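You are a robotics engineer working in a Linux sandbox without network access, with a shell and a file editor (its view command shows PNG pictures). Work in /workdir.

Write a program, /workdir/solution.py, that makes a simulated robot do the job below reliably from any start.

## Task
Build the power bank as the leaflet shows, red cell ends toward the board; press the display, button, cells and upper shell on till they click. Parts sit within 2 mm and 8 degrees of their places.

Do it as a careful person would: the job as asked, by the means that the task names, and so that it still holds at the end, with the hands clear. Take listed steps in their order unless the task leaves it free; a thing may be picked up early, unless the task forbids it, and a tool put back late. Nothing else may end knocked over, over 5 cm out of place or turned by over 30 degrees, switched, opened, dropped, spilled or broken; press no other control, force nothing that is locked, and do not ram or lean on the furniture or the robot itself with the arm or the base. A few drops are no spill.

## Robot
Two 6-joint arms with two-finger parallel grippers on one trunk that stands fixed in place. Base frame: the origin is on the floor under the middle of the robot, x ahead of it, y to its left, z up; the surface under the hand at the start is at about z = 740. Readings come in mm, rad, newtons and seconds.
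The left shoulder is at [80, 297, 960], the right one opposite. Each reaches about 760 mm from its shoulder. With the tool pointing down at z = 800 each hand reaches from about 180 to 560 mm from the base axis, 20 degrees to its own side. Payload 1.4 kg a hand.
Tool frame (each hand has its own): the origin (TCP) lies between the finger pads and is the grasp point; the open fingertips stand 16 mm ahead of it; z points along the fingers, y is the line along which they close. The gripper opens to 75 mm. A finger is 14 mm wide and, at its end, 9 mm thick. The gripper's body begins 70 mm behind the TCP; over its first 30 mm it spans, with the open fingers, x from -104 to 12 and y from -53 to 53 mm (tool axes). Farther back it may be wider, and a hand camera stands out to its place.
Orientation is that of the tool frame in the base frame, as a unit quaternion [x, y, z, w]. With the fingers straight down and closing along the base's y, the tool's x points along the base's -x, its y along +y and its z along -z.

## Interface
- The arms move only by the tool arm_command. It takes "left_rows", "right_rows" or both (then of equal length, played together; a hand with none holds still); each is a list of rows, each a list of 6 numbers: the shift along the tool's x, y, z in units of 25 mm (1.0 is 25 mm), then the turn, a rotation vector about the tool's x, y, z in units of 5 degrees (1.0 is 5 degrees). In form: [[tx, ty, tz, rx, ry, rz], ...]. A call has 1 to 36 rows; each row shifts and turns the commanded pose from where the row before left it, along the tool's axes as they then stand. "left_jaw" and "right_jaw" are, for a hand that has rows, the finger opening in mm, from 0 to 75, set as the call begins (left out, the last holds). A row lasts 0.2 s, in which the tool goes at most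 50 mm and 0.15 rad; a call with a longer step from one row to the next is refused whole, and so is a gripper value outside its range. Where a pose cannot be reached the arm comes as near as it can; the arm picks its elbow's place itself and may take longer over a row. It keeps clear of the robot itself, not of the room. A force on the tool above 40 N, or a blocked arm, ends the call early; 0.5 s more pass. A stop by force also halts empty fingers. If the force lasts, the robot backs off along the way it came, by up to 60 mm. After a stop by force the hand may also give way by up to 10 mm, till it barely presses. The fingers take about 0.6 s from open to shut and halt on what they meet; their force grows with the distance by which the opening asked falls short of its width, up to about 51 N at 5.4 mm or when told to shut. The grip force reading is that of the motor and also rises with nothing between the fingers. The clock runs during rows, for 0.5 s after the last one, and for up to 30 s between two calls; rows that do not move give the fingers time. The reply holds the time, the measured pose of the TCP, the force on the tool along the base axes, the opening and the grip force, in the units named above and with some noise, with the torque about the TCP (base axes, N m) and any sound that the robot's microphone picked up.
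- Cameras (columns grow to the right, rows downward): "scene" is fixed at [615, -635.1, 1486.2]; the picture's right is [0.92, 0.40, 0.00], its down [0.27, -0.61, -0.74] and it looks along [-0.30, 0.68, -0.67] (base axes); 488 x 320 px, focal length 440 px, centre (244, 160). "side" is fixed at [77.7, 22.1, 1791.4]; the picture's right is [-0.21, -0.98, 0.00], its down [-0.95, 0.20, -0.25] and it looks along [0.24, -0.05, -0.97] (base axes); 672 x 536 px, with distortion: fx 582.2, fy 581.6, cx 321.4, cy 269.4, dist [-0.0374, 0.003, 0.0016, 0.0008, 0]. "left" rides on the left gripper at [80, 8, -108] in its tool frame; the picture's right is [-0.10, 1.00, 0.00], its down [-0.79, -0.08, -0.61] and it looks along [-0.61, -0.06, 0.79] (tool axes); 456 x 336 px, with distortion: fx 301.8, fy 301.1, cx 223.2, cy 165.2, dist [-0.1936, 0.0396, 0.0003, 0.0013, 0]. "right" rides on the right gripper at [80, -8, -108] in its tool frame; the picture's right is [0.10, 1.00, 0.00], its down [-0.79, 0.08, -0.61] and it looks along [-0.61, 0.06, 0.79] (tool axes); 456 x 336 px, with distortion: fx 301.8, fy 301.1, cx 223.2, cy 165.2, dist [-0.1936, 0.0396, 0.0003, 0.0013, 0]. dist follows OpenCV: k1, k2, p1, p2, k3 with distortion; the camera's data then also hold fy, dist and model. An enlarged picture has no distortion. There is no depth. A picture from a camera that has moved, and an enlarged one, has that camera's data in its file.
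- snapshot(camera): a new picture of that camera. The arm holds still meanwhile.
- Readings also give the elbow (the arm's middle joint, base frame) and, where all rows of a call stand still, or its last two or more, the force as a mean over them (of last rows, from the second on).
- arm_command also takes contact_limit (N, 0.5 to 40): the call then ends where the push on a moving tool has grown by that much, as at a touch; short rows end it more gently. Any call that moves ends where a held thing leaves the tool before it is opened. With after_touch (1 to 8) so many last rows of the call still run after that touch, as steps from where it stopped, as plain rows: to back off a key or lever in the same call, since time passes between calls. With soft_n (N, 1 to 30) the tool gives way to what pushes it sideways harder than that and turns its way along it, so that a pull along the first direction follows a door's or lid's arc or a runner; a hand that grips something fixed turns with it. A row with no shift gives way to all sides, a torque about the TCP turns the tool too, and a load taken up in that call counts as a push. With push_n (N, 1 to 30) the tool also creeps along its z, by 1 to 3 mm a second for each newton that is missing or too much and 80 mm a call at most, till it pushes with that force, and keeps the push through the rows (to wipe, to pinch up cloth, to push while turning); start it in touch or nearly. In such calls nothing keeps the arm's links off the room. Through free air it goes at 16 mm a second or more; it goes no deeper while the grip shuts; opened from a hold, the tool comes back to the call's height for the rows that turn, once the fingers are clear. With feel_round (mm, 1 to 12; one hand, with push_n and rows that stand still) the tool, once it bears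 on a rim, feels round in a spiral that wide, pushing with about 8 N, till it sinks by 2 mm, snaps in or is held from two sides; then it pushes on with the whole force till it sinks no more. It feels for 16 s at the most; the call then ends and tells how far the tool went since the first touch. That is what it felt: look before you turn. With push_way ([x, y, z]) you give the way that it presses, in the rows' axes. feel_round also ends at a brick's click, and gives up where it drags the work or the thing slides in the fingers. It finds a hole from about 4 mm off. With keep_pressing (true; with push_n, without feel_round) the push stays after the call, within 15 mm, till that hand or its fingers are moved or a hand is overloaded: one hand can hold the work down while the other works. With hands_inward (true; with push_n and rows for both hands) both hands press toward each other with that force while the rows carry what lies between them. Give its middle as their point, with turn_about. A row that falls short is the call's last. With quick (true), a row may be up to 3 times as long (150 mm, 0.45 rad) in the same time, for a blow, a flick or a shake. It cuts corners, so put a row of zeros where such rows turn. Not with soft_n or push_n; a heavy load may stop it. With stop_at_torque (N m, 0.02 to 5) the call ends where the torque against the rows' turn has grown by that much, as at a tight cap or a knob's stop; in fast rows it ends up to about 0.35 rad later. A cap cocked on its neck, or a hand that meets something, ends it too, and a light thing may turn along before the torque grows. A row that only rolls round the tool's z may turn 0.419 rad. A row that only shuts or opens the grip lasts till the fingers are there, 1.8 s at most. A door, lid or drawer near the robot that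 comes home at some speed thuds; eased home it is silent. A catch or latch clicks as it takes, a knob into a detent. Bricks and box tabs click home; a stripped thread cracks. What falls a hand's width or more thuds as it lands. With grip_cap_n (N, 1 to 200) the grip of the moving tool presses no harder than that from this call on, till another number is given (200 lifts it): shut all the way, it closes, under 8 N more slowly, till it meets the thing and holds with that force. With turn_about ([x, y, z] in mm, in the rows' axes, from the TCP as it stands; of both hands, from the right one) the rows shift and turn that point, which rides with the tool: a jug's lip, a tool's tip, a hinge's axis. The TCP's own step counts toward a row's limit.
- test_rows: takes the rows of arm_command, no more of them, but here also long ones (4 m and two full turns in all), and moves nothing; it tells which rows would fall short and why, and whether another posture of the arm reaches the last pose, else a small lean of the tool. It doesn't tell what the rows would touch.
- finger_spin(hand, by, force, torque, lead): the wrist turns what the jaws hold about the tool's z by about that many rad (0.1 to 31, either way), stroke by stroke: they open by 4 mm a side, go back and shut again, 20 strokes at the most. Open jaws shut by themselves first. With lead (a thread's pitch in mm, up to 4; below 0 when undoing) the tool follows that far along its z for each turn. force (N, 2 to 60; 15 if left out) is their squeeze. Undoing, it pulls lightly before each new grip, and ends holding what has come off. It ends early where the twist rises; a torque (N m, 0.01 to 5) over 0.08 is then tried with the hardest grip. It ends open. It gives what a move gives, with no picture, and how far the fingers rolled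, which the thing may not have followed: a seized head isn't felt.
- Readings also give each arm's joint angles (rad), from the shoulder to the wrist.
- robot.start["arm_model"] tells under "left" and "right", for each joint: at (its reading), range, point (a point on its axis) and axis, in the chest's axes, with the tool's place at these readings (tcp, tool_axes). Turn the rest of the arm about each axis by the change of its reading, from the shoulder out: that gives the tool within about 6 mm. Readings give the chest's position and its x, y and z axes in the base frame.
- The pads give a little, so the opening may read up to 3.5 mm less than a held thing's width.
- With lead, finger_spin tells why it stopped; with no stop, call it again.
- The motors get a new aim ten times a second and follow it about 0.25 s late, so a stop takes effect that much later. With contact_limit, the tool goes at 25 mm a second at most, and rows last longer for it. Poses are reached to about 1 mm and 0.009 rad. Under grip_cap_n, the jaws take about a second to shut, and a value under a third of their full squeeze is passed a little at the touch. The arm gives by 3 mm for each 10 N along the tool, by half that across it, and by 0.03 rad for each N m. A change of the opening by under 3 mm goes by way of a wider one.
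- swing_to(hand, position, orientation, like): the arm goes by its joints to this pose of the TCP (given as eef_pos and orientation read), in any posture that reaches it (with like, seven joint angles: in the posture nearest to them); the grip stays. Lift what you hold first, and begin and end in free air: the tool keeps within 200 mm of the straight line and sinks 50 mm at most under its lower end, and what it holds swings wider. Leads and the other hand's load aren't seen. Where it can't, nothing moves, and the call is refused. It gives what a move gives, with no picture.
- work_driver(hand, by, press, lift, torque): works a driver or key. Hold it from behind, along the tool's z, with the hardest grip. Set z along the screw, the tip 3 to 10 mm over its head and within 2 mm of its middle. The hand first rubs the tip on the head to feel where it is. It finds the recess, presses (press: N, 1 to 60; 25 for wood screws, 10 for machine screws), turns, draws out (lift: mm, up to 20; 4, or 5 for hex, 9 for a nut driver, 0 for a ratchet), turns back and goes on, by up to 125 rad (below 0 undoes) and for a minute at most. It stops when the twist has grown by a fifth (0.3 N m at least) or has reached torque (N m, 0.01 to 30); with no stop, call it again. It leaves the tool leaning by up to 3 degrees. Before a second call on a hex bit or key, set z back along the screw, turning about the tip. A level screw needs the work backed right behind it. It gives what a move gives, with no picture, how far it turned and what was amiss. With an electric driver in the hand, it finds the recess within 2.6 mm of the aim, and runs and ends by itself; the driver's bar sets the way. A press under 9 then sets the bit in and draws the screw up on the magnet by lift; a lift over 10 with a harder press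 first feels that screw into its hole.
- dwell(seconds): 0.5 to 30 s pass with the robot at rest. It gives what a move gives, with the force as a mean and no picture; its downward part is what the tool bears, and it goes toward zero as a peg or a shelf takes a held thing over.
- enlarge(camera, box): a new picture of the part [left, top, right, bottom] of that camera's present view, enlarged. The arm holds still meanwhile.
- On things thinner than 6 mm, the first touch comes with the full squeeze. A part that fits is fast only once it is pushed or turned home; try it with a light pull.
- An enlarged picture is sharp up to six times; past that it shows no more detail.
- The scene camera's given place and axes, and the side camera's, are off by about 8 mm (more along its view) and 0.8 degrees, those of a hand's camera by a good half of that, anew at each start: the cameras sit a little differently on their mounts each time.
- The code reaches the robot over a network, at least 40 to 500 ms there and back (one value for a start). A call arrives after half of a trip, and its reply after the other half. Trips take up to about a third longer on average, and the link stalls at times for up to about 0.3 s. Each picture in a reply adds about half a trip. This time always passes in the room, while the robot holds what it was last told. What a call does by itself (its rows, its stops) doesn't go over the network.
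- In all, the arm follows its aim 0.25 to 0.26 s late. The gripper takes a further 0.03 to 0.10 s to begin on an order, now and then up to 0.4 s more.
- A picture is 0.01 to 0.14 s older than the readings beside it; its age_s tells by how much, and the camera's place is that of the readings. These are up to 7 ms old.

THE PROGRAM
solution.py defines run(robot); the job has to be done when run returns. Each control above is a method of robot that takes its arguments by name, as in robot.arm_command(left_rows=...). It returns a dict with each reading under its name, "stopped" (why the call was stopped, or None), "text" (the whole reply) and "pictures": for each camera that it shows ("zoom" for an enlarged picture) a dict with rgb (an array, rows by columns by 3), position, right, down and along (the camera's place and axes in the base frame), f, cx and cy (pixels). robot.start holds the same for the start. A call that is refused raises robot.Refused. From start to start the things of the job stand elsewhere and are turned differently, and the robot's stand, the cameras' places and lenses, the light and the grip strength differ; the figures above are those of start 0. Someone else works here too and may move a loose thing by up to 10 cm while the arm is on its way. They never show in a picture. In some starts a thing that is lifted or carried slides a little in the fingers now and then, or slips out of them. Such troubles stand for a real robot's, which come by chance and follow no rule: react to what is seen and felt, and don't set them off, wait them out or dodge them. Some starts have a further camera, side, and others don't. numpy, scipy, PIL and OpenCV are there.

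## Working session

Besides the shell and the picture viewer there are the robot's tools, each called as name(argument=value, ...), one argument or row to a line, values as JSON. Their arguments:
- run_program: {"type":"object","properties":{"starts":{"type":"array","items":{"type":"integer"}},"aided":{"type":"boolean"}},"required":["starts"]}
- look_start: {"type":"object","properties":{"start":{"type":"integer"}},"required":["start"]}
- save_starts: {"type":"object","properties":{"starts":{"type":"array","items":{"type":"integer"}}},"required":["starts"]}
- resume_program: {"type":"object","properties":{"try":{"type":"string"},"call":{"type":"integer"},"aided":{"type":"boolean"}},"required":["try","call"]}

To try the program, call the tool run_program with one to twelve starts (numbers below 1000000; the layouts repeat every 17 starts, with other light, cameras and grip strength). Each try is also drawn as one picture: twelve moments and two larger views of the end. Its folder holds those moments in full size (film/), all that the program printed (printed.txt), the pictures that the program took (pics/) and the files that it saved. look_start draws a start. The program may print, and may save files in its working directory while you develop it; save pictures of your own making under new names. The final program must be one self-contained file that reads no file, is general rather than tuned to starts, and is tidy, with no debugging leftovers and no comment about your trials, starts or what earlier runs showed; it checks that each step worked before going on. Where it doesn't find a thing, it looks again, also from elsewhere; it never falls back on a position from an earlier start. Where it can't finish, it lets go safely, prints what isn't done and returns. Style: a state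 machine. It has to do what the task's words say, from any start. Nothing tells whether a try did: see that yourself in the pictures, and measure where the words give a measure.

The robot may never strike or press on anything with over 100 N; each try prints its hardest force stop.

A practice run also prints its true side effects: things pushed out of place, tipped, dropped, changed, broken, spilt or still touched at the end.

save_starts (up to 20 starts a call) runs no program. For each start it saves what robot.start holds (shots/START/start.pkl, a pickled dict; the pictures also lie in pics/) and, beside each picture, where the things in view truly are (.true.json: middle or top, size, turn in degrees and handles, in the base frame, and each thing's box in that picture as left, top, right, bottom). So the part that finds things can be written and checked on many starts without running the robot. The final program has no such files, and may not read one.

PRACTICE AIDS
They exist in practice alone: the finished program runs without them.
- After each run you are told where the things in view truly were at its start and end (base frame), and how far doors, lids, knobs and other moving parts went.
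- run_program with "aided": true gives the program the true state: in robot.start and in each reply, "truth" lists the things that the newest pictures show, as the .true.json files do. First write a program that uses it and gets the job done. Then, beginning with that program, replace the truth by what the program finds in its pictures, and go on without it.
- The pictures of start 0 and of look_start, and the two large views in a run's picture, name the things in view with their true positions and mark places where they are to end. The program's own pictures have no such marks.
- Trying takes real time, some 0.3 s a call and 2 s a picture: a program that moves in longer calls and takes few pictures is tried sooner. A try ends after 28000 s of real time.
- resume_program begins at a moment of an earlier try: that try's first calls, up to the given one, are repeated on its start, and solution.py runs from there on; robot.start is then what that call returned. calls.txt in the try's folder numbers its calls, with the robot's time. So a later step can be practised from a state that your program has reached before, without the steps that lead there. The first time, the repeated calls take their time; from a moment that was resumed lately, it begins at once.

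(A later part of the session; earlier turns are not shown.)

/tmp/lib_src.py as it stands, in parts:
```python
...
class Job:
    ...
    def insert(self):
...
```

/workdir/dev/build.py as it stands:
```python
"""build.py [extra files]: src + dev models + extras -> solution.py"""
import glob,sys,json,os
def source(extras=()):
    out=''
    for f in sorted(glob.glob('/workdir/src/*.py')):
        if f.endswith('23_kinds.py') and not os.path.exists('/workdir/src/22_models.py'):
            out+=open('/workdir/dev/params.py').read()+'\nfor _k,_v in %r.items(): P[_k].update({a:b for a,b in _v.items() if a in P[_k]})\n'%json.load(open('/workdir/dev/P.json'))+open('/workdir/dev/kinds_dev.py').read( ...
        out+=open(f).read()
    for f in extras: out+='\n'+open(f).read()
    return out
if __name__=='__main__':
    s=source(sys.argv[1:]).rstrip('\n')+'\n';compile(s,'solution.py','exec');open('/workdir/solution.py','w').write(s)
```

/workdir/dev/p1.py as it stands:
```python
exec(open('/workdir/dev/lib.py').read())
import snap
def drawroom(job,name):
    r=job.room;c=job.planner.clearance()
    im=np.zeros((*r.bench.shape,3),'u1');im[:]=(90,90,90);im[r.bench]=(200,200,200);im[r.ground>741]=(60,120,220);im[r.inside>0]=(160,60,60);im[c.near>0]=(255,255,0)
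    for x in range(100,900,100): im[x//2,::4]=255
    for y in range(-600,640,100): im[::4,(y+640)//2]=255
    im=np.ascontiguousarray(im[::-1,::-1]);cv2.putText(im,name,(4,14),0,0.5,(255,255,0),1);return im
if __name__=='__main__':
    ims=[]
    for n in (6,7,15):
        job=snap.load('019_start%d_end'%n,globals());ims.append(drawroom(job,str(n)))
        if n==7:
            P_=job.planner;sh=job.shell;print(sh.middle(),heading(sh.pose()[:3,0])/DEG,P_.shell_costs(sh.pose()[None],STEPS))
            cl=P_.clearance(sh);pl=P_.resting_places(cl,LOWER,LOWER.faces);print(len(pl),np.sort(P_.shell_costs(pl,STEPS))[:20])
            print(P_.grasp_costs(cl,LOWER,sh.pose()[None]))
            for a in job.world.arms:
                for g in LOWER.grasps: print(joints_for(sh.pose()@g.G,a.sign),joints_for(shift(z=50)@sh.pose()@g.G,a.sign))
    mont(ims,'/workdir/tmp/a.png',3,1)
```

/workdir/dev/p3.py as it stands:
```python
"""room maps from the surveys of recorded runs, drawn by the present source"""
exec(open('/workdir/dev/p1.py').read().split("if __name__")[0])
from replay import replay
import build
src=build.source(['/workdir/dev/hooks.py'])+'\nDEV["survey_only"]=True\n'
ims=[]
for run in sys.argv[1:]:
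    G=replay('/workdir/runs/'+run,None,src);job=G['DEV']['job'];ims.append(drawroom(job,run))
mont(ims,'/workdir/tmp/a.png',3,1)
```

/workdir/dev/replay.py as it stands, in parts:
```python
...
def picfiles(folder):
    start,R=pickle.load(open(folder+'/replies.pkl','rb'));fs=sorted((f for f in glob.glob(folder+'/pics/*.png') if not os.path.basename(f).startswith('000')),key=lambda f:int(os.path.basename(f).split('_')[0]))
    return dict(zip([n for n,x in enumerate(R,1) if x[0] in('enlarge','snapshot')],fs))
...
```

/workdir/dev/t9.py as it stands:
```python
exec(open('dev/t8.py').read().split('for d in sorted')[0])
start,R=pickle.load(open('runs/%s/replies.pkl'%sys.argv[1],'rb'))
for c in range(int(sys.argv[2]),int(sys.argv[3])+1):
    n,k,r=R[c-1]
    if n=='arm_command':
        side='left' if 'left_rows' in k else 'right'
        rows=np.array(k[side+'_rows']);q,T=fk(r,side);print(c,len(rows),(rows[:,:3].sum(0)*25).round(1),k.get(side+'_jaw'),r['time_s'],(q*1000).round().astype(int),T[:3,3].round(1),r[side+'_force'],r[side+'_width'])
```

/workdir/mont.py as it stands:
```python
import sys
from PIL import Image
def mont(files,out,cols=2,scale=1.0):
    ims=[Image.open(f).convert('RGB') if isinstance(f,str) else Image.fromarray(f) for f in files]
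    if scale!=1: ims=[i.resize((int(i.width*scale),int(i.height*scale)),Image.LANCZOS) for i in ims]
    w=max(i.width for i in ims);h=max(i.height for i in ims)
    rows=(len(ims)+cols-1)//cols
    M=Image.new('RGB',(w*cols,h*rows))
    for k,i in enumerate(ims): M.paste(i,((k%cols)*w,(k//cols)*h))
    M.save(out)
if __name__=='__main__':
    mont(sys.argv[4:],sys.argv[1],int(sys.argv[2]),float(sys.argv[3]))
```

View /workdir/tmp/a.png

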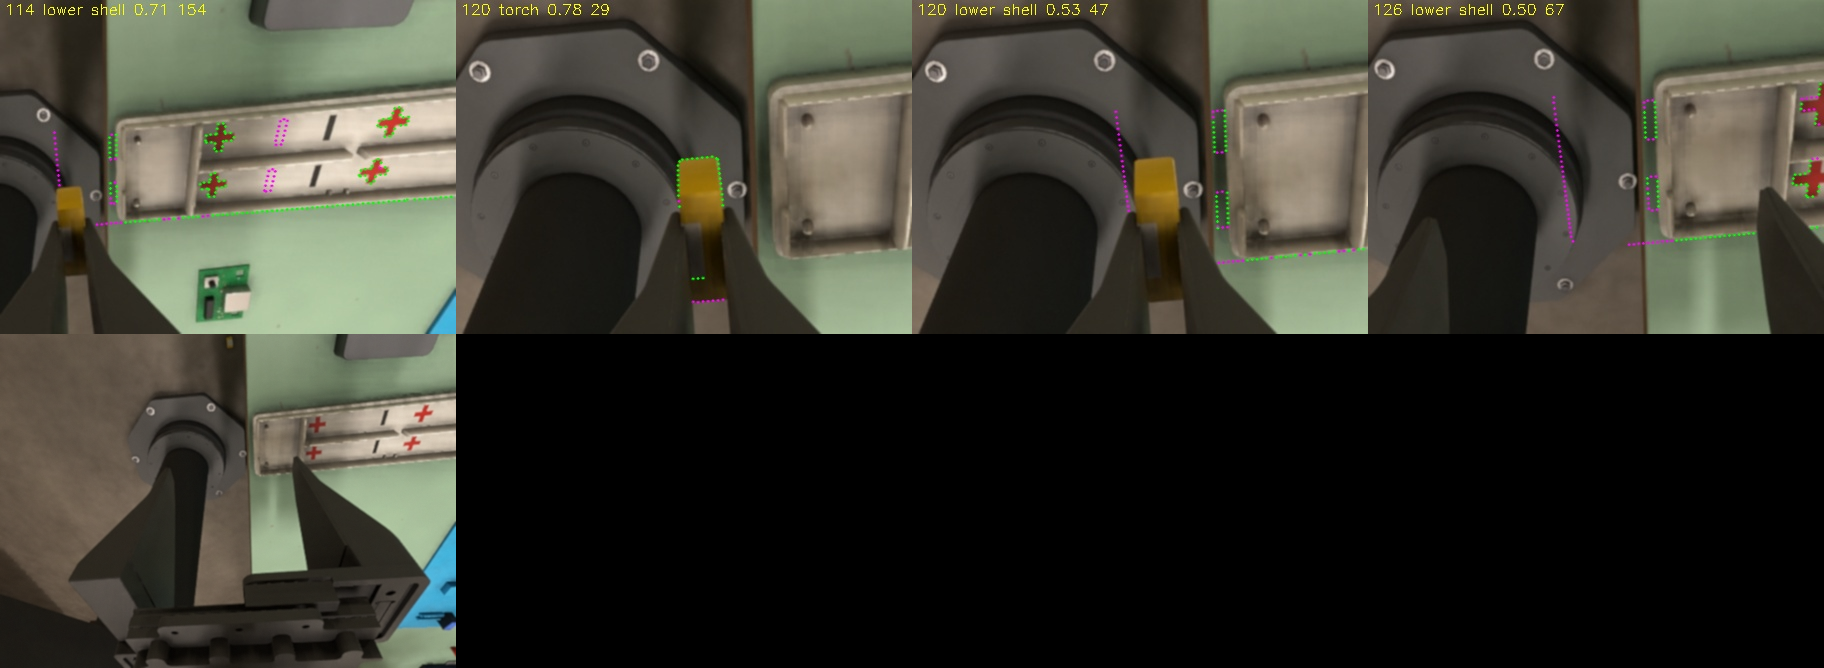

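View /workdir/runs/021_start58/film.png

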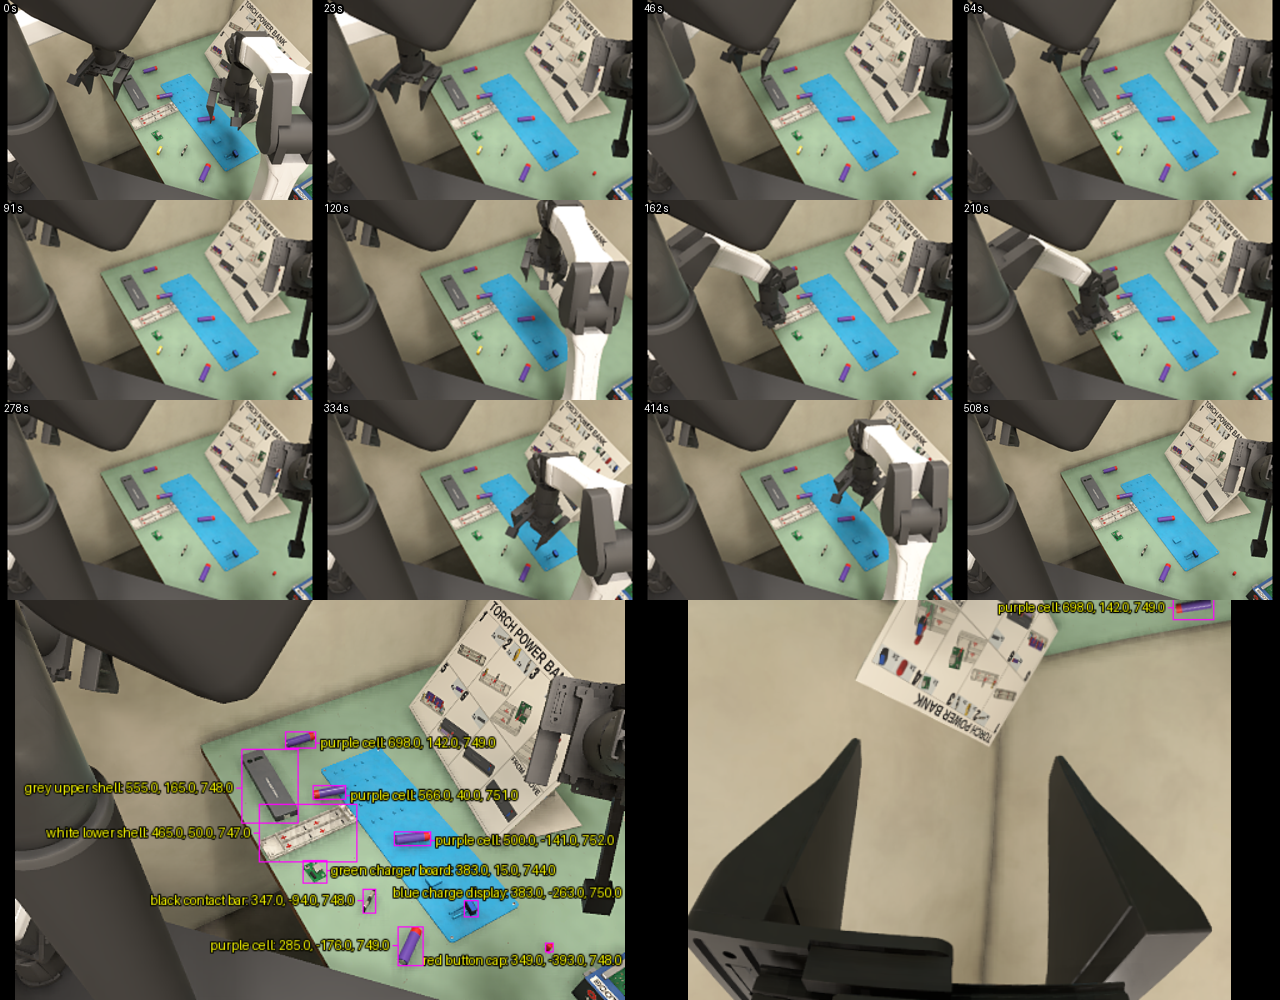

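```bash
cd /workdir && grep -n "lower" runs/021_start58/notes.txt | head -30 | cut -c1-220; echo; grep "lower" runs/021_start61/notes.txt | head -40 | cut -c1-200; cat dev/hooks.py
```

```text
1:7   rec lower shell False 0.67 0.31 17 0.94 [618.1, -349.8, 747.5] [-0.0, -0.0, -1.0]
2:8   rec lower shell False 0.66 0.35 17 0.94 [618.6, -349.9, 747.1] [-0.0, -0.0, -1.0]
3:9   rec lower shell False 0.13 0.00 0 0.35 [532.6, -345.7, 747.6] [-0.0, -0.0, -1.0]
4:10   rec lower shell False 0.64 0.00 0 1.00 [247.3, 124.2, 747.6] [-0.0, -0.0, -1.0]
5:11   rec lower shell False 0.66 0.32 13 0.88 [618.6, -348.7, 747.2] [-0.0, -0.0, -1.0]
6:12   rec lower shell False 0.67 0.31 17 0.94 [618.4, -348.8, 747.6] [-0.0, -0.0, -1.0]
33:40   rec lower shell False 0.67 0.00 0 0.44 [596.1, 361.1, 747.6] [-0.0, -0.0, -1.0]
34:41   rec lower shell False 0.65 0.16 16 0.98 [522.5, 291.9, 750.6] [-0.0, -0.0, -1.0]
35:42   rec lower shell False 0.72 0.00 0 0.87 [665.7, -241.3, 747.6] [-0.0, -0.0, -1.0]
36:43   rec lower shell False 0.67 0.00 0 0.91 [670.7, -258.3, 747.6] [-0.0, -0.0, -1.0]
37:44   rec lower shell True 0.76 0.68 133 1.00 [449.3, 68.3, 746.7] [-0.0, -0.0, -1.0]
38:44   see lower shell 0.68 133 [3.0 -0.2 -0.9 | 0.3 0.1 0.2]
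82:95 THING lower shell [450.9, 69.8, 749.6] -42.60 [-0.0, -0.0, -1.0]
105:114   see lower shell 0.71 154 [1.0 -2.6 3.1 | -0.0 -0.1 -0.4]
108:116   see lower shell 0.55 49 [-0.3 -0.3 0.6 | -0.0 0.0 -0.1]
112:118   see lower shell 0.53 52 [-0.3 0.5 0.2 | -0.0 -0.0 -0.1]
116:120   see lower shell 0.53 47 [1.7 -0.8 0.3 | -0.0 -0.1 0.0]
121:126   see lower shell 0.50 67 [-0.3 -0.7 0.0 | -0.1 -0.2 -0.1]
138:155   see lower shell 0.69 151 [-7.2 5.2 -5.8 | 0.0 0.8 0.2]
142:165   see lower shell 0.57 108 [2.5 -2.9 1.3 | -0.2 -0.4 0.1]
166:215   see lower shell 0.64 146 [-4.6 0.9 -2.5 | 0.2 0.4 -0.0]
187:261   see lower shell 0.58 117 [2.7 -3.2 1.5 | -0.2 -0.4 0.1]

7   rec lower shell False 0.00 0.00 0 0.00 [595.3, 296.0, 747.6] [-0.0, -0.0, -1.0]
8   rec lower shell False -1.00 0.00 0 0.00 [0.0, 0.0, 7.5] [-0.0, -0.0, -1.0]
9   rec lower shell False 0.56 0.00 0 0.77 [483.9, 444.7, 747.6] [-0.0, -0.0, -1.0]
10   rec lower shell False 0.64 0.00 0 1.00 [433.0, 499.6, 747.6] [-0.0, -0.0, -1.0]
11   rec lower shell False 0.74 0.25 33 1.00 [286.2, -31.9, 748.7] [-0.0, -0.0, -1.0]
36   rec lower shell False 0.78 0.00 0 0.89 [849.3, -449.8, 747.6] [-0.0, -0.0, -1.0]
37   rec lower shell False 0.76 0.00 0 0.91 [851.7, -456.2, 747.6] [-0.0, -0.0, -1.0]
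38   rec lower shell False 0.72 0.00 0 1.00 [633.6, 171.2, 747.6] [-0.0, -0.0, -1.0]
39   rec lower shell False -0.21 0.00 0 0.04 [683.4, -76.3, 747.6] [-0.0, -0.0, -1.0]
40   rec lower shell False 0.71 0.00 0 1.00 [635.4, 143.5, 747.5] [-0.0, -0.0, -1.0]
64   rec lower shell False -1.00 0.00 0 0.00 [0.0, 0.0, 7.5] [-0.0, -0.0, -1.0]
65   rec lower shell False 0.80 0.00 0 0.77 [795.7, 500.2, 747.6] [-0.0, -0.0, -1.0]
66   rec lower shell False 0.80 0.00 0 0.75 [803.4, 505.0, 747.6] [-0.0, -0.0, -1.0]
67   rec lower shell False 0.92 0.22 2 0.27 [657.2, -47.1, 747.6] [-0.0, -0.0, -1.0]
68   rec lower shell False 0.91 0.25 2 0.28 [657.0, -47.4, 747.6] [-0.0, -0.0, -1.0]
69   rec lower shell False 0.87 0.79 59 0.65 [406.7, -2.5, 751.1] [-0.0, -0.0, -1.0]
70   rec lower shell False 0.80 0.00 0 0.40 [780.4, 483.8, 747.6] [-0.0, -0.0, -1.0]
71   rec lower shell False 0.81 0.00 0 0.73 [811.0, 512.2, 747.6] [-0.0, -0.0, -1.0]
78   rec lower shell False 0.61 0.28 33 1.00 [722.6, -112.2, 743.6] [-0.0, -0.0, -1.0]
79   rec lower shell False 0.48 0.00 0 0.24 [567.2, -535.7, 747.6] [-0.0, -0.0, -1.0]
80   rec lower shell False 0.69 0.00 0 0.96 [699.6, -525.7, 747.6] [-0.0, -0.0, -1.0]
81   rec lower shell False 0.65 0.06 3 0.74 [674.7, -43.8, 748.1] [-0.0, -0.0, -1.0]
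82   rec lower shell False 0.76 0.04 3 0.96 [637.8, 192.4, 747.5] [-0.0, -0.0, -1.0]
83   rec lower shell False 0.50 0.00 0 0.39 [594.4, -516.8, 747.6] [-0.0, -0.0, -1.0]
84   rec lower shell False 0.67 0.00 0 0.97 [703.7, -521.8, 747.6] [-0.0, -0.0, -1.0]
90   rec lower shell False 0.56 0.05 2 0.98 [1043.9, -684.2, 749.7] [-0.0, -0.0, -1.0]
91   rec lower shell False 0.63 0.00 0 0.91 [968.3, -599.6, 747.6] [-0.0, -0.0, -1.0]
91 THING lower shell MISSING
97   rec lower shell False 0.54 0.10 4 1.00 [1052.2, -692.3, 747.5] [-0.0, -0.0, -1.0]
98   rec lower shell False 0.64 0.00 0 0.93 [967.7, -602.8, 747.6] [-0.0, -0.0, -1.0]
114   rec lower shell False 0.66 0.00 0 0.79 [716.0, -100.5, 747.6] [-0.0, -0.0, -1.0]
115   rec lower shell False 0.70 0.00 0 0.77 [720.4, -101.6, 747.6] [-0.0, -0.0, -1.0]
116   rec lower shell False 0.00 0.00 0 0.00 [571.7, 175.1, 747.6] [-0.0, -0.0, -1.0]
117   rec lower shell False 0.78 0.00 0 0.47 [693.4, -111.8, 747.6] [-0.0, -0.0, -1.0]
118   rec lower shell False 0.67 0.00 0 0.78 [721.6, -102.7, 747.6] [-0.0, -0.0, -1.0]
125   rec lower shell False 0.66 0.26 30 1.00 [698.2, 264.5, 747.6] [-0.0, -0.0, -1.0]
126   rec lower shell False 0.23 0.10 4 0.15 [347.6, -8.1, 745.6] [-0.0, -0.0, -1.0]
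127   rec lower shell False 0.65 0.02 1 0.99 [665.6, -13.2, 747.9] [-0.0, -0.0, -1.0]
128   rec lower shell False 0.73 0.00 0 1.00 [652.1, -0.2, 747.6] [-0.0, -0.0, -1.0]
135   rec lower shell False 0.69 0.00 0 0.57 [695.8, 70.8, 747.6] [-0.0, -0.0, -1.0]
# ---- development hooks ----
import pickle, time, os, traceback
NAMES={'white lower shell':LOWER,'black contact bar':BAR,'yellow torch module':TORCH,'green charger board':BOARD,'blue charge display':DISPLAY,'red button cap':BUTTON,'purple cell':CELL,'grey upper shell':UPPER}
DEV=dict(calls=0,n=0,truth=[],log=[],replies=[],t0=time.time());NOTES=open('notes.txt','w')
def note(*a):
    def f(x):
        if isinstance(x,np.ndarray) and x.shape==(6,): return '[%.1f %.1f %.1f | %.1f %.1f %.1f]'%(*x[:3],*x[3:]/DEG)
        if isinstance(x,np.ndarray): return str(np.round(x,1).tolist())
        return '%.2f'%x if isinstance(x,float) else str(x)
    NOTES.write('%d %s\n'%(DEV['calls'],' '.join(map(f,a))));NOTES.flush()
class Proxy:
    def __init__(s,robot): s.robot=robot;s.start=robot.start;s.Refused=robot.Refused;DEV['truth']=robot.start.get('truth',[])
    def __getattr__(s,name):
        def call(**k):
            if DEV['calls']>DEV.get('cap',1100): raise RuntimeError('call cap')
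            try: r=getattr(s.robot,name)(**k)
            except s.Refused as e:
                DEV['calls']+=1;DEV['replies'].append(('refused',k,str(e)));note('REFUSED',name,str(e)[:200]);raise
            DEV['calls']+=1
            DEV['replies'].append((name,k,dict(r,pictures={c:{a:b for a,b in p.items() if a!='rgb'} for c,p in r.get('pictures',{}).items()})))
            if r.get('truth'):DEV['truth']=r['truth']
            extra=[l for l in r['text'].split('\n') if l and not l.startswith(('left_','right_','time_s','chest','left joints','right joints','truth'))]
            if extra and name!='enlarge' and 'every row is in' not in r['text'] or any('heard' in l for l in extra):note('REPLY',r.get('stopped'),[l[:150] for l in extra])
            return r
        return call
def overlay(pic,items,others=(),text=''):
    im=np.clip(pic.rgb,0,255).astype('u1')
    for shape,T in items:
        o=find_outline(pic,shape,T,others)
        if not len(o.points): continue
        off,cl=find_edges(pic,o,3)
        for p,a,c in zip(o.pixels,off,cl):
            cv2.circle(im,tuple(int(round(v*16)) for v in p),12,(0,255,0) if abs(a)<1.3 and c>.15 else (255,0,255),-1,cv2.LINE_AA,4)
    cv2.putText(im,text,(4,14),0,0.5,(255,255,0),1)
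    return im
def save_overlay(picture,shape,T,others,name,text):
    DEV['n']+=1;cv2.imwrite('m%03d_%d_%s.jpg'%(DEV['calls'],DEV['n'],name[:3]),overlay(picture,[(shape,T)],others,'%d %s %s'%(DEV['calls'],name,text))[...,::-1])
def record(world,arm,thing,picture,fit,ok,what):
    DEV['log'].append(dict(call=DEV['calls'],what=what,kind=thing.kind.name,ok=ok,support=fit.support,side=arm.side,balance=arm.balance,f=picture.f,centre=picture.centre,eye=picture.eye,T=fit.T,width=arm.width,hand=arm.pose(),me=world.things.index(thing),
        seated=[world.things.index(t) for t in world.seated.values()],
        things=[(t.kind.name,t.pose(),'arm' if isinstance(t.carrier,Arm) else 'shell' if t.carrier else None) if t.known else None for t in world.things]))
_fit=fit_shape
def fit_shape(picture,shape,T,prior,spread,others=(),*a,**k):
    f=_fit(picture,shape,T,prior,spread,others,*a,**k);DEV['fit']=(f,shape,others,prior);DEV['fits']=DEV.get('fits',[])[-3:]+[f];return f
_take=World.take_in
def take_in(self,arm,thing,picture,fit):
    f,shape,others,prior=DEV['fit']
    save_overlay(picture,shape,fit.T,others,thing.kind.name,'%.2f %d'%(fit.support,fit.count));record(self,arm,thing,picture,fit,True,'take')
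    note('  see',thing.kind.name,fit.support,fit.count,twist(inv(prior)@fit.T))
    _take(self,arm,thing,picture,fit)
World.take_in=take_in
_measure=World.measure
def measure(self,arm,thing,picture,*a,**k):
    ok=_measure(self,arm,thing,picture,*a,**k)
    if not ok:
        f,shape,others,prior=DEV['fit'];f=max(DEV['fits'][-2:],key=lambda f:f.support)
        save_overlay(picture,shape,f.T,others,thing.kind.name,'FAIL %.2f %d'%(f.support,f.count));record(self,arm,thing,picture,f,False,'measure')
        note('UNSEEN',thing.kind.name,f.support,f.count,twist(inv(prior)@f.T))
    return ok
World.measure=measure
_rec=recognise
def recognise(picture,kind,shape,point,others,tumbled=False):
    m=_rec(picture,kind,shape,point,others,tumbled)
    note('  rec',kind.name+'*'*tumbled,m.sure(),float(m.likeness),m.fit.support,m.fit.count,float(m.in_view),apply(m.fit.T,shape.middle),kind.face_down(m.fit.T))
    if not m.sure() and m.likeness>-1: save_overlay(picture,shape,m.fit.T,others,kind.name,'NO %.2f %.2f'%(m.likeness,m.fit.support))
    return m
_choose=Job.choose
def choose(self):
    if not self.tries:
        for t in self.world.things: note('THING',t.kind.name,*((t.middle(),heading(t.pose()[:3,0])/DEG,t.kind.face_down(t.pose())) if t.known else ['MISSING']))
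        if DEV.get('survey_only'): return None
    return _choose(self)
Job.choose=choose
def run(robot):
    job=Job(Proxy(robot));DEV['job']=job
    try: job.run()
    except Exception: note(traceback.format_exc());print('CRASH',traceback.format_exc()[-300:])
    finally:
        for a in job.world.arms: note(a.side,'offsets',(a.offsets.value*1000).round().tolist(),'sag',a.sag.value*1000)
        note('real time',time.time()-DEV['t0']);pickle.dump(DEV['log'],open('log.pkl','wb'));pickle.dump((robot.start,DEV['replies']),open('replies.pkl','wb'))
```

```bash
cd /workdir && cat src/30_vision.py src/25_palette.py
```

```text
# ---------------------------------------------------------------------------
# Pictures: colours, edges and the fitting of shapes
# ---------------------------------------------------------------------------

TONE_LOW, TONE_HIGH, TONE_STEPS = np.array([-3.0, -1.8, -2.4]), np.array([0.7, 1.8, 1.8]), np.array([25, 181, 211])


def tones(rgb):
    """Brightness and two colour ratios, all as logarithms."""
    logs = np.log(rgb + np.float32(10))
    return np.stack([np.log(rgb.max(-1) + np.float32(10)),
                     logs[..., 0] - logs[..., 1], logs[..., 2] - logs[..., 1]], -1)


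def colour_table():
    """For each step of tone, how likely it is to be each colour."""
    grid = np.stack(np.meshgrid(*map(np.linspace, TONE_LOW, TONE_HIGH, TONE_STEPS), indexing="ij"), -1).reshape(-1, 3)
    table = np.zeros((len(COLOURS), len(grid)), np.float32)
    for colour, blobs in PALETTE.items():
        for share, middle, triangle in blobs:
            root = np.zeros((3, 3))
            root[np.tril_indices(3)] = triangle
            far = (((grid - middle) @ np.linalg.inv(root).T) ** 2).sum(1)
            table[colour] += share / np.linalg.det(root) * (1 + far / 5) ** -4
    table **= 0.7
    table /= table.sum(0) + 0.2
    table[BACKGROUND] = table[BENCH] + table[MAT]
    return table


SUITS = colour_table()
USUAL_BENCH_TONE = (5.15, -0.18, -0.16)


def bench_tone(rgb):
    """The tone of the lit bench in a picture, or None where too little of it shows."""
    tone = tones(rgb[::2, ::2].astype(np.float32)).reshape(-1, 3)
    tone = tone[(np.abs(tone[:, 1] + 0.19) < 0.13) & (np.abs(tone[:, 2] + 0.16) < 0.12) & (tone[:, 0] > 4.3)]
    if len(tone) < 1500:
        return None
    lit = tone[tone[:, 0] >= np.median(tone[:, 0])]
    return np.median(lit, 0)


class Picture:
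    """An undistorted picture. `eye` is the camera's pose in the frame in which shapes are placed."""

    def __init__(self, data, balance, eye=np.eye(4)):
        self.f, self.centre = data["f"], np.array([data["cx"], data["cy"]])
        self.rgb = cv2.GaussianBlur(np.asarray(data["rgb"], np.float32), (0, 0), 0.6)
        self.size = np.array(self.rgb.shape[1::-1])
        self.eye = eye
        self.tone = tones(self.rgb) - np.float32(balance)
        steps = np.rint((self.tone - TONE_LOW) / (TONE_HIGH - TONE_LOW) * (TONE_STEPS - 1)).astype(np.int32)
        self.index = np.ravel_multi_index(tuple(np.moveaxis(steps, -1, 0)), TONE_STEPS, mode="clip").astype(np.int32)

    def project(self, points):
        local = apply(inv(self.eye), points)
        return self.centre + self.f * local[..., :2] / np.maximum(local[..., 2:], 1.0)

    def rays(self, pixels):
        pixels = np.atleast_2d(pixels)
        return np.c_[(pixels - self.centre) / self.f, np.ones(len(pixels))] @ self.eye[:3, :3].T

    def onto_plane(self, pixels, height):
        rays = self.rays(pixels)
        return self.eye[:3, 3] + rays * ((height - self.eye[2, 3]) / rays[:, 2:])

    def scale(self, point):
        """Pixels to the mm at a point."""
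        return self.f / max(apply(inv(self.eye), point)[2], 20)

    def holds(self, pixels, margin=0):
        return ((pixels >= margin) & (pixels <= self.size - 1 - margin)).all(-1)

    def suits(self, colour, pixels=None):
        if pixels is None:
            return SUITS[colour][self.index]
        u, v = np.moveaxis(np.clip(np.rint(pixels), 0, self.size - 1).astype(int), -1, 0)
        return SUITS[colour, self.index[v, u]]

    def render(self, scene, pixels):
        """Depth, colour, shape and solid seen at these pixels, for a scene of (shape, pose) pairs."""
        rays = self.rays(pixels)
        depth, colour = np.full(len(rays), np.inf), np.full(len(rays), BACKGROUND)
        owner, solid = np.full(len(rays), -1), np.full(len(rays), -1)
        for number, (shape, T) in enumerate(scene):
            far, which = shape.cast(apply(inv(T), self.eye[:3, 3]), rays @ T[:3, :3])
            nearer = far < depth
            depth[nearer], colour[nearer] = far[nearer], shape.colour[which[nearer]]
            owner[nearer], solid[nearer] = number, which[nearer]
        return depth, colour, owner, solid

    def covered(self, scene, margin):
        """The pixels that a scene covers, with so many more about them."""
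        pixels = np.stack(np.meshgrid(*(np.arange(0.5, n, 2) for n in self.size)), -1)
        owner = self.render(scene, pixels.reshape(-1, 2))[2].reshape(pixels.shape[:2])
        return cv2.resize(cv2.dilate(np.uint8(owner >= 0), np.ones((margin | 1,) * 2)), tuple(self.size)) > 0


@dataclass
class Outline:
    """Points on a shape's visible colour edges in one picture."""
    points: np.ndarray      # in the shape's frame
    pixels: np.ndarray
    normals: np.ndarray     # in the picture, from the inner colour to the outer
    inner: np.ndarray
    outer: np.ndarray
    edges: np.ndarray
    places: np.ndarray


def find_outline(picture, shape, T, others=(), spacing=5.0, most=500):
    edges = shape.outline(apply(inv(T), picture.eye[:3, 3]))
    ends = shape.points[edges[:, :2]]
    ahead = apply(inv(picture.eye) @ T, ends)[..., 2].min(1) > 20
    edges, ends = edges[ahead], ends[ahead]
    tips = picture.project(apply(T, ends))
    along = tips[:, 1] - tips[:, 0]
    lengths = np.linalg.norm(along, axis=1) + 1e-9
    total = np.r_[0, np.cumsum(lengths)]
    marks = np.arange(spacing / 2, total[-1], spacing)
    which = np.searchsorted(total, marks) - 1
    places = (marks - total[which]) / lengths[which]
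    points = ends[which, 0] + places[:, None] * (ends[which, 1] - ends[which, 0])
    pixels = picture.project(apply(T, points))
    keep = np.flatnonzero(picture.holds(pixels, 3))
    keep = keep[::max(1, len(keep) // (3 * most))]
    which, places, points, pixels = which[keep], places[keep], points[keep], pixels[keep]
    normals = (along / lengths[:, None])[which][:, ::-1] * (1, -1)
    sides = np.vstack([pixels + step * normals for step in (-0.6, 0.6, -2, 2)])
    depth, colour, owner, solid = (a.reshape(4, -1) for a in picture.render([(shape, T), *others], sides))
    own_depth = apply(inv(picture.eye) @ T, points)[:, 2]
    own = (owner == 0) & (solid == edges[which, 4])
    flip = own[1].astype(int)
    rows = np.arange(len(points))
    inner, outer = colour[flip, rows], colour[1 - flip, rows]
    keep = ((own[0] != own[1]) & (inner != outer) & (inner < HOLE) & (outer < HOLE) & (colour[:2] == colour[2:]).all(0)
            & (depth[1 - flip, rows] > own_depth - 1.5 * own_depth / picture.f - 1.0))
    normals = normals * (1 - 2 * flip)[:, None]
    return Outline(*(a[keep] for a in (points, pixels, normals, inner, outer, edges[which, :2], places)))


def find_edges(picture, outline, reach):
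    """Seeks each outline point's edge along its normal: the offsets in pixels and how clear they are, 0 to 1."""
    side = 4
    steps = np.arange(-reach - side, reach + side + 1)
    line = (outline.pixels[:, None] + steps[:, None] * outline.normals[:, None]).astype(np.float32)
    across = (outline.normals[:, None, ::-1] * (1, -1)).astype(np.float32)
    rgb = sum(cv2.remap(picture.rgb, line + k * across, None, cv2.INTER_LINEAR, borderMode=cv2.BORDER_REPLICATE)
              for k in (-1.5, 0, 1.5)) / 3
    inner, outer = picture.suits(outline.inner[:, None], line), picture.suits(outline.outer[:, None], line)
    n = len(steps)

    def mean(values, offsets):
        return sum(values[:, side + k:n - side + k] for k in offsets) / len(offsets)

    share = 1 / (inner + outer + 0.01)
    before, after = mean(inner * share, (-4, -3, -2)), mean(outer * share, (2, 3, 4))
    slope = np.linalg.norm(rgb[:, 2:] - rgb[:, :-2], axis=2)[:, side - 2:n - side]
    left, middle, right = slope[:, :-2], slope[:, 1:-1], slope[:, 2:]
    contrast = middle / (middle + 4 + 0.05 * mean(rgb.max(2), (0,)))
    clarity = before * after * contrast * (middle >= left) * (middle >= right)
    best = (clarity * (1 - 0.35 * (steps[side:-side] / reach) ** 2)).argmax(1)
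    rows = np.arange(len(best))
    left, middle, right = left[rows, best], middle[rows, best], right[rows, best]
    return best - reach + 0.5 * (right - left) / np.maximum(2 * middle - left - right, 1e-3), clarity[rows, best]


def edge_slopes(picture, T, outline):
    """How each outline point moves along its normal, in pixels, with a twist of the shape."""
    to_camera = inv(picture.eye) @ T
    local = apply(to_camera, outline.points)
    lean = -(outline.normals * local[:, :2]).sum(1) / local[:, 2]
    push = (np.c_[outline.normals, lean] * (picture.f / local[:, 2:])) @ to_camera[:3, :3]
    return np.c_[push, np.cross(outline.points, push)], picture.f / local[:, 2]


@dataclass
class Fit:
    """A shape's pose, with the cost of a twist t away from it: t @ information @ t / 2 - pull @ t."""
    T: np.ndarray
    support: float = 0.0    # the share of the expected outline that was found
    count: int = 0          # outline points found
    information: np.ndarray = None
    pull: np.ndarray = None


def fit_shape(picture, shape, T, prior, spread, others=(), reaches=(10, 6, 3, 2)):
    """Moves a shape from T till its outline lies on the picture's edges, as far as `spread` about `prior` allows."""
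    stiffness = np.linalg.inv(spread + 1e-10 * np.eye(6))
    for reach in reaches:
        outline = find_outline(picture, shape, T, others)
        if len(outline.points) < 6:
            return Fit(T)
        offsets, clarity = find_edges(picture, outline, reach)
        slopes, scale = edge_slopes(picture, T, outline)
        noise = np.hypot(0.45, 0.06 * scale)
        weight = np.clip(clarity / 0.4, 0, 1) ** 2 / (3 * noise) ** 2
        stray, step = twist(inv(prior) @ T), np.zeros(6)
        for width in np.geomspace(max(reach, 2), max(reach / 3, 1), 5):
            robust = weight / (1 + ((offsets - slopes @ step) / (width * noise / 0.6)) ** 2) ** 2
            information = slopes.T @ (slopes * robust[:, None])
            step = np.linalg.solve(information + stiffness, slopes.T @ (robust * offsets) - stiffness @ stray)
        T = T @ untwist(step)
    left = offsets - slopes @ step
    good = (np.abs(left) < 2.2 * noise) & (clarity > 0.15)
    middle = outline.points.mean(0)
    sight = middle - apply(inv(T), picture.eye[:3, 3])
    lever = np.vstack([np.cross(middle, np.eye(3)).T, np.eye(3)])
    flaw = 0.004 ** 2 * lever @ lever.T
    flaw[:3, :3] += 0.08 ** 2 * np.eye(3) + 0.005 ** 2 * np.outer(sight, sight)
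    damping = np.linalg.inv(np.eye(6) + information @ flaw)
    return Fit(T, float(good.mean()), int(good.sum()), damping @ information, damping @ slopes.T @ (robust * left))


def slide_shape(picture, shape, T, others=(), reach=40):
    """A shape's pose, moved across the picture to where its outline best parts its colours."""
    outline = find_outline(picture, shape, T, others, most=80)
    if len(outline.points) < 8:
        return T
    keep = slice(None, None, max(1, len(outline.points) // 120))
    pixels, normals, inner, outer = (a[keep] for a in (outline.pixels, outline.normals, outline.inner, outline.outer))
    best = np.zeros(2)
    for stride in (max(reach / 10, 1.5), 1.0):
        steps = np.arange(-reach, reach + 0.1, stride)
        shifts = best + np.stack(np.meshgrid(steps, steps), -1).reshape(-1, 2)
        scores = 0
        for way, wanted, unwanted in ((-1, inner, outer), (1, outer, inner)):
            probes = pixels + way * (1.5 + stride * 0.7) * normals + shifts[:, None]
            yes, no = picture.suits(wanted, probes), picture.suits(unwanted, probes)
            scores = scores + (picture.holds(probes) * (yes - no) / (yes + no + 0.02)).mean(1) / 2
        best, reach = shifts[(scores - 1e-4 * np.abs(shifts).sum(1)).argmax()], math.ceil(stride)
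    middle = apply(T, outline.points.mean(0))
    before, after = picture.rays(picture.project(middle) + np.array([(0, 0), best]))
    eye = picture.eye[:3, 3]
    return shift(*eye) @ pose(rotation=rotation_onto(before, after)) @ shift(*-eye) @ T


# For each colour, the blobs of tones in which it shows: share, middle, and the lower triangle of its spread's root.
# Tones are relative to that of the lit bench. Glossy colours mirror the bench and the mat.
PALETTE = {
    BENCH: [(0.62, (-0.23, -0.01, -0.01), (0.224, 0.003, 0.020, 0.006, 0.004, 0.022)),
            (0.38, (-0.66, -0.01, -0.03), (0.256, -0.003, 0.021, 0.005, 0.005, 0.032))],
    MAT: [(0.67, (0.01, -0.71, 0.39), (0.208, -0.011, 0.062, -0.004, -0.001, 0.022)),
          (0.33, (-0.49, -0.65, 0.41), (0.247, -0.006, 0.083, 0.007, -0.013, 0.037))],
    WHITE: [(0.50, (-0.01, 0.18, 0.10), (0.250, -0.001, 0.020, 0.014, -0.001, 0.025)),
            (0.40, (-0.46, 0.19, 0.07), (0.322, -0.003, 0.021, 0.011, -0.004, 0.027)),
            (0.09, (-0.38, 0.03, 0.00), (0.212, 0.017, 0.083, -0.015, -0.092, 0.074))],
    BLACK: [(0.54, (-1.27, 0.17, 0.11), (0.301, -0.001, 0.024, 0.013, -0.004, 0.030)),
            (0.28, (-1.43, 0.05, 0.03), (0.319, 0.008, 0.050, -0.002, 0.020, 0.033)),
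            (0.19, (-1.62, -0.05, 0.20), (0.293, -0.035, 0.117, 0.018, -0.055, 0.042))],
    GREY: [(0.75, (-0.66, 0.15, 0.16), (0.248, 0.000, 0.018, 0.005, -0.002, 0.021)),
           (0.25, (-1.17, 0.14, 0.11), (0.232, 0.001, 0.039, 0.005, 0.006, 0.028))],
    METAL: [(0.34, (-0.23, 0.19, 0.08), (0.344, -0.004, 0.026, 0.015, -0.009, 0.034)),
            (0.28, (-0.45, 0.02, -0.05), (0.255, 0.001, 0.032, 0.005, 0.013, 0.025)),
            (0.19, (-0.25, -0.51, 0.33), (0.198, -0.006, 0.080, 0.001, -0.010, 0.020)),
            (0.19, (-0.40, 0.04, 0.12), (0.261, 0.016, 0.127, 0.016, -0.066, 0.080))],
    YELLOW: [(0.65, (0.02, 0.33, -1.11), (0.282, -0.013, 0.037, 0.016, -0.098, 0.237)),
             (0.35, (-0.55, 0.26, -0.83), (0.301, 0.017, 0.069, -0.085, -0.184, 0.168))],
    RED: [(0.47, (-0.29, 1.11, 0.05), (0.330, 0.030, 0.164, 0.018, -0.013, 0.046)),
          (0.39, (-0.02, 1.40, 0.00), (0.233, 0.017, 0.061, 0.007, -0.011, 0.034)),
          (0.14, (-0.45, 1.19, 0.25), (0.324, 0.117, 0.120, -0.042, -0.031, 0.040))],
    PURPLE: [(0.48, (-0.22, 0.44, 0.88), (0.217, 0.003, 0.029, 0.004, 0.017, 0.033)),
             (0.32, (-0.62, 0.38, 0.74), (0.398, -0.001, 0.051, 0.016, 0.073, 0.053)),
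             (0.20, (-0.56, 0.25, 0.64), (0.261, 0.014, 0.090, 0.027, -0.015, 0.230))],
    BLUE: [(0.52, (-0.14, -0.51, 0.81), (0.311, 0.011, 0.036, -0.002, -0.011, 0.024)),
           (0.48, (0.02, -0.41, 0.76), (0.264, -0.032, 0.069, 0.005, -0.026, 0.025))],
    GREEN: [(0.55, (-0.78, -0.33, -0.19), (0.349, 0.059, 0.183, 0.038, 0.084, 0.033)),
            (0.45, (-0.56, -0.77, -0.36), (0.236, -0.013, 0.117, -0.002, 0.031, 0.025))],
    FINGER: [(0.74, (-1.20, 0.13, 0.08), (0.222, -0.005, 0.036, 0.008, 0.003, 0.037)),
             (0.26, (-1.10, 0.01, 0.18), (0.208, -0.002, 0.082, 0.012, -0.043, 0.044))],
}
```

```bash
cd /workdir/dev && python3 - <<'E'
import sys,glob,os
sys.path.insert(0,'/workdir')
from mont import mont
for f in glob.glob('/workdir/tmp/*'):os.remove(f)
fs=[]
for r,c in (('58',44),('61',11),('61',69),('61',126)):
    fs+=sorted(glob.glob('/workdir/runs/021_start%s/m%03d_*'%(r,c)))[:1]
from replay import picfiles
for r,c in (('58',38),('61',6),('61',35),('61',63)):
    p=picfiles('/workdir/runs/021_start'+r)
    c=min(p,key=lambda k:abs(k-c)) if isinstance(p,dict) else c
    print(r,c);fs.append(p[c])
mont(fs,'/workdir/tmp/a.png',4,1)
E
grep -h "rec lower shell True" ../runs/0{18,19,20,21}*/notes.txt | awk '{print $6,$7,$8,$9}' | sort -k2 -n | head -60 | tr '\n' ';'
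```

```text
58 38
61 6
61 35
61 63
0.92 0.62 73 1.00;0.94 0.62 49 0.74;0.93 0.64 70 0.99;0.91 0.65 68 0.93;0.94 0.65 49 0.74;0.88 0.66 56 0.81;0.76 0.68 133 1.00;0.94 0.68 64 0.95;0.94 0.68 67 0.82;0.93 0.70 69 0.83;0.93 0.72 87 0.99;0.95 0.73 73 0.94;0.95 0.74 77 1.00;0.94 0.78 100 1.00;0.95 0.79 128 1.00;0.94 0.80 78 0.85;0.95 0.80 74 0.77;0.94 0.84 91 1.00;0.95 0.84 145 1.00;0.95 0.85 107 1.00;0.94 0.87 85 0.85;0.95 0.87 71 0.72;0.95 0.87 94 0.95;0.94 0.90 65 0.72;0.95 0.91 132 1.00;0.95 0.91 144 1.00;0.95 0.91 92 0.96;0.95 0.92 119 1.00;0.95 0.92 142 1.00;
```

View /workdir/tmp/a.png

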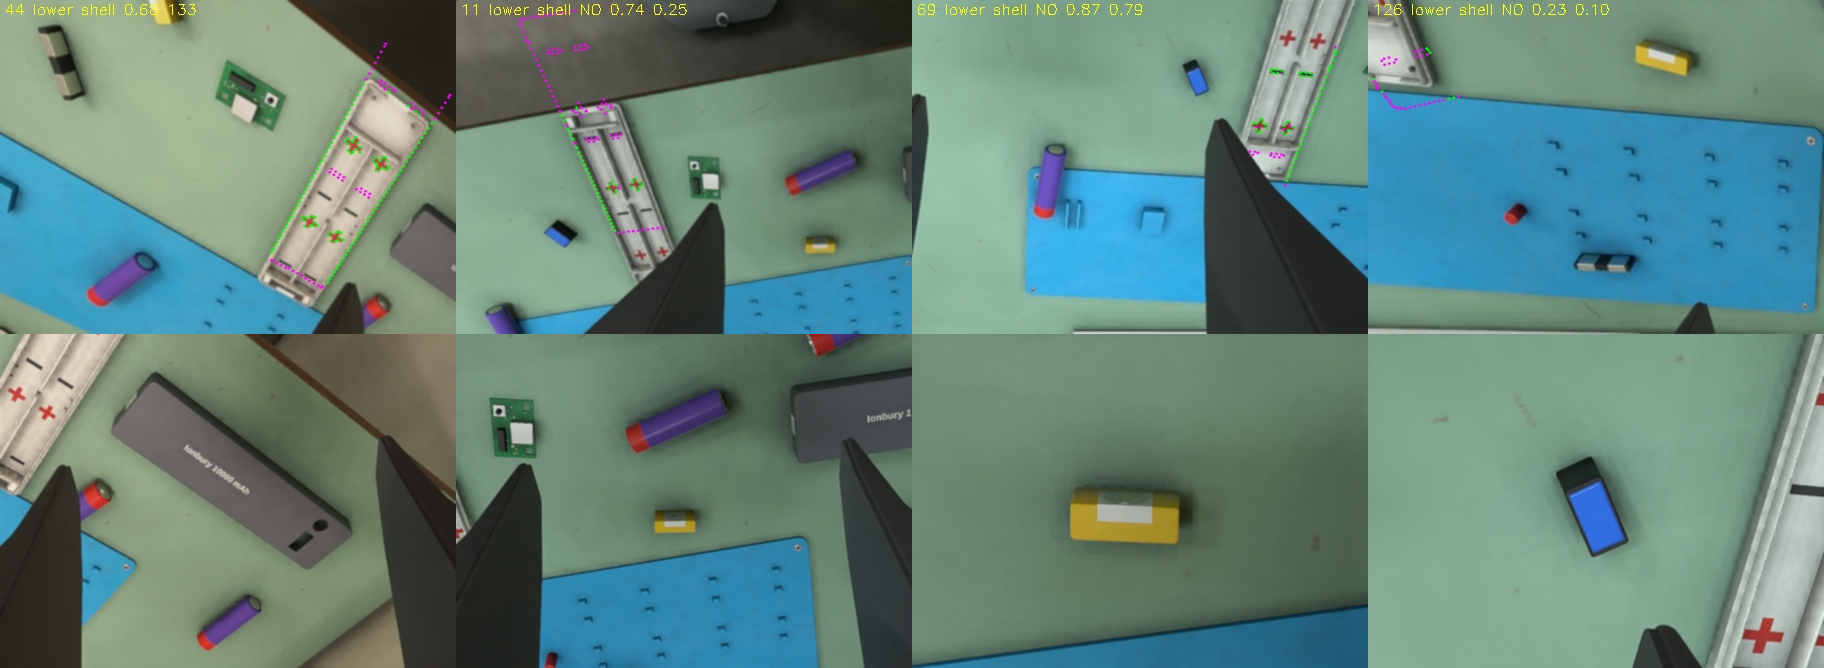

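```bash
cd /workdir && for s in 55 64 59; do echo == $s; grep -n "REPLY\|REFUSED" runs/021_start$s/notes.txt | grep -v snap | head -4 | cut -c1-420; done; cd dev; rm -f ../tmp/*; python3 p3.py 021_start66 021_start58 021_start64
```

```text
== 55
305:311 REPLY None ["right hand out of reach, approached as far as the arm can: row 3 (row 3: the arm would meet the robot's body; short by 4.0 mm and 0.052 rad)"]
306:312 REPLY None ["right hand out of reach, approached as far as the arm can: row 1 (row 1: the arm would meet the robot's body; short by 4.0 mm and 0.0 rad)"]
307:313 REFUSED swing_to it found no way there; nothing moved
308:314 REPLY None ["right hand out of reach, approached as far as the arm can: row 1 (row 1: the arm would meet the robot's body; short by 6.0 mm and 0.0 rad)"]
== 64
1:1 REPLY None ['head pan, tilt: [-0.421, 1.107]']
2:2 REPLY None ['head pan, tilt: [-0.421, 1.107]']
3:4 REPLY None ['head pan, tilt: [-0.421, 1.107]']
26:26 REPLY None ['head pan, tilt: [-0.421, 1.107]']
== 59
1:1 REPLY None ['head pan, tilt: [0.384, 1.201]']
2:2 REPLY None ['head pan, tilt: [0.384, 1.201]']
3:4 REPLY None ['head pan, tilt: [0.384, 1.201]']
27:23 REPLY None ['head pan, tilt: [0.384, 1.201]']
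The power bank is built.
The power bank is built.
The power bank is built.
```

View /workdir/tmp/a.png

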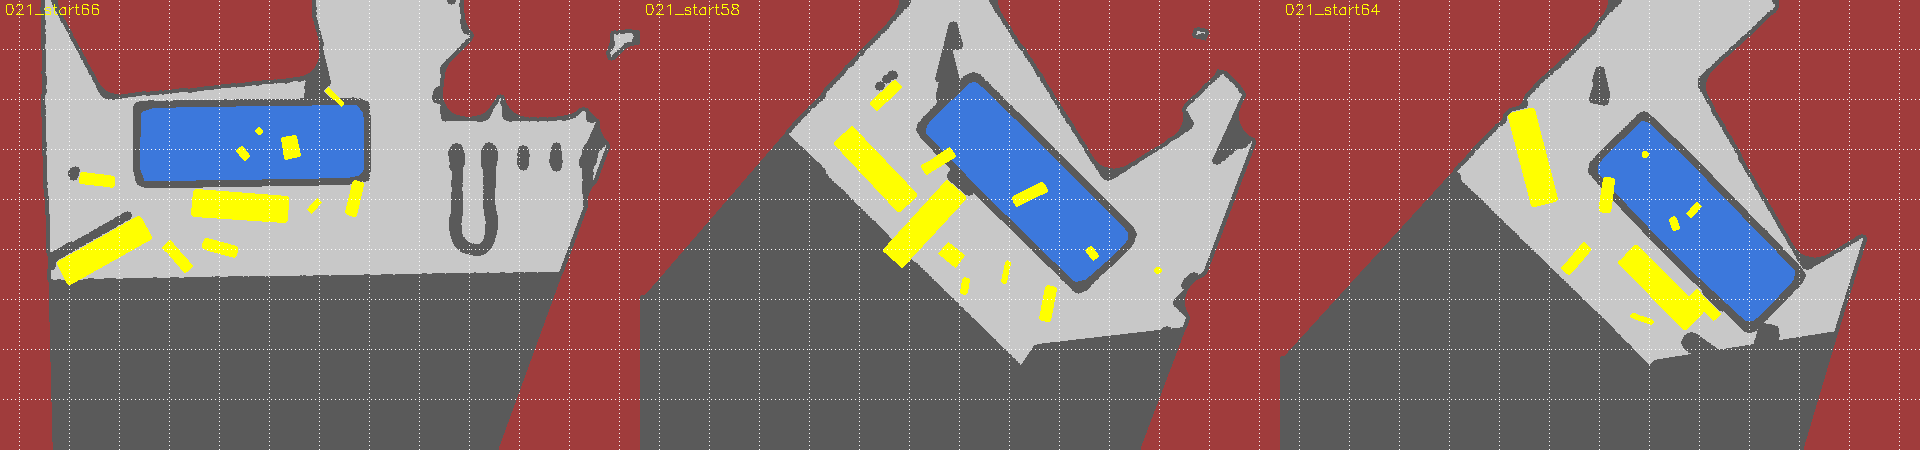

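```bash
cd /workdir && for s in 55 64 59; do echo == $s; grep -n "REPLY\|REFUSED" runs/021_start$s/notes.txt | grep -v "snap\|head pan" | head -5 | cut -c1-260; done; python3 dev/s.py 021_start55 | tail -4 | cut -c1-200;  python3 dev/t9.py 021_start55 305 313; grep -h "head pan" runs/021_start64/notes.txt | head -8 | cut -c1-100
```

```text
== 55
305:311 REPLY None ["right hand out of reach, approached as far as the arm can: row 3 (row 3: the arm would meet the robot's body; short by 4.0 mm and 0.052 rad)"]
306:312 REPLY None ["right hand out of reach, approached as far as the arm can: row 1 (row 1: the arm would meet the robot's body; short by 4.0 mm and 0.0 rad)"]
307:313 REFUSED swing_to it found no way there; nothing moved
308:314 REPLY None ["right hand out of reach, approached as far as the arm can: row 1 (row 1: the arm would meet the robot's body; short by 6.0 mm and 0.0 rad)"]
309:315 REFUSED swing_to it found no way there; nothing moved
== 64
703:547 REFUSED swing_to it found no way there; nothing moved
705:549 REFUSED swing_to it found no way there; nothing moved
== 59
128 cont R3 5: a4 g(-3,-0,5) a7 D2(-3.1,-0.1) I=inf 
202 cont R0 19: a2 g(-1,1,-0) a4 D7(-2.2,1.9) a4 D0(-2.1,-0.3) I=0.47 
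247 boar R1 2: a3 g(2,3,2) a10 D0(0.6,-1.4) I=0.76 
290 disp R67~ 8: a2 g(-2,4,2) ?dis ?dis <None ["right hand out of reach, approached as far as the arm> <None ["right hand out of reach, approached as far as the arm> <313 REFUSED swing_to it found no 
305 10 [-21.    1.3 -20.4] None 688.1 [ 459 1234  841  407  434  529] [643.4 -67.2 773. ] [1.9, 0.4, -0.2] 21.3
309 26 [ 163.2 -274.6 -182.8] None 696.9 [ 531   70 2735 -129  632  890] [ 314.6 -232.4  795.4] [0.5, -0.3, 0.8] 21.3
311 28 [14.3 -1.3 15.4] None 698.6 [ 531   80 2754 -162  635  906] [ 312.8 -233.6  791.9] [-1.3, 1.8, 5.2] 21.3
312 5 [-41.7   1.8 -43.1] None 699.4 [ 531   80 2756 -166  637  906] [ 312.9 -233.9  791.9] [-0.8, 0.7, -0.6] 21.3
1 REPLY None ['head pan, tilt: [-0.421, 1.107]']
2 REPLY None ['head pan, tilt: [-0.421, 1.107]']
4 REPLY None ['head pan, tilt: [-0.421, 1.107]']
26 REPLY None ['head pan, tilt: [-0.421, 1.107]']
44 REPLY None ['head pan, tilt: [-0.421, 1.107]']
59 REPLY None ['head pan, tilt: [-0.421, 1.107]']
61 REPLY None ['head pan, tilt: [-0.421, 1.107]']
80 REPLY None ['head pan, tilt: [-0.421, 1.107]']
```

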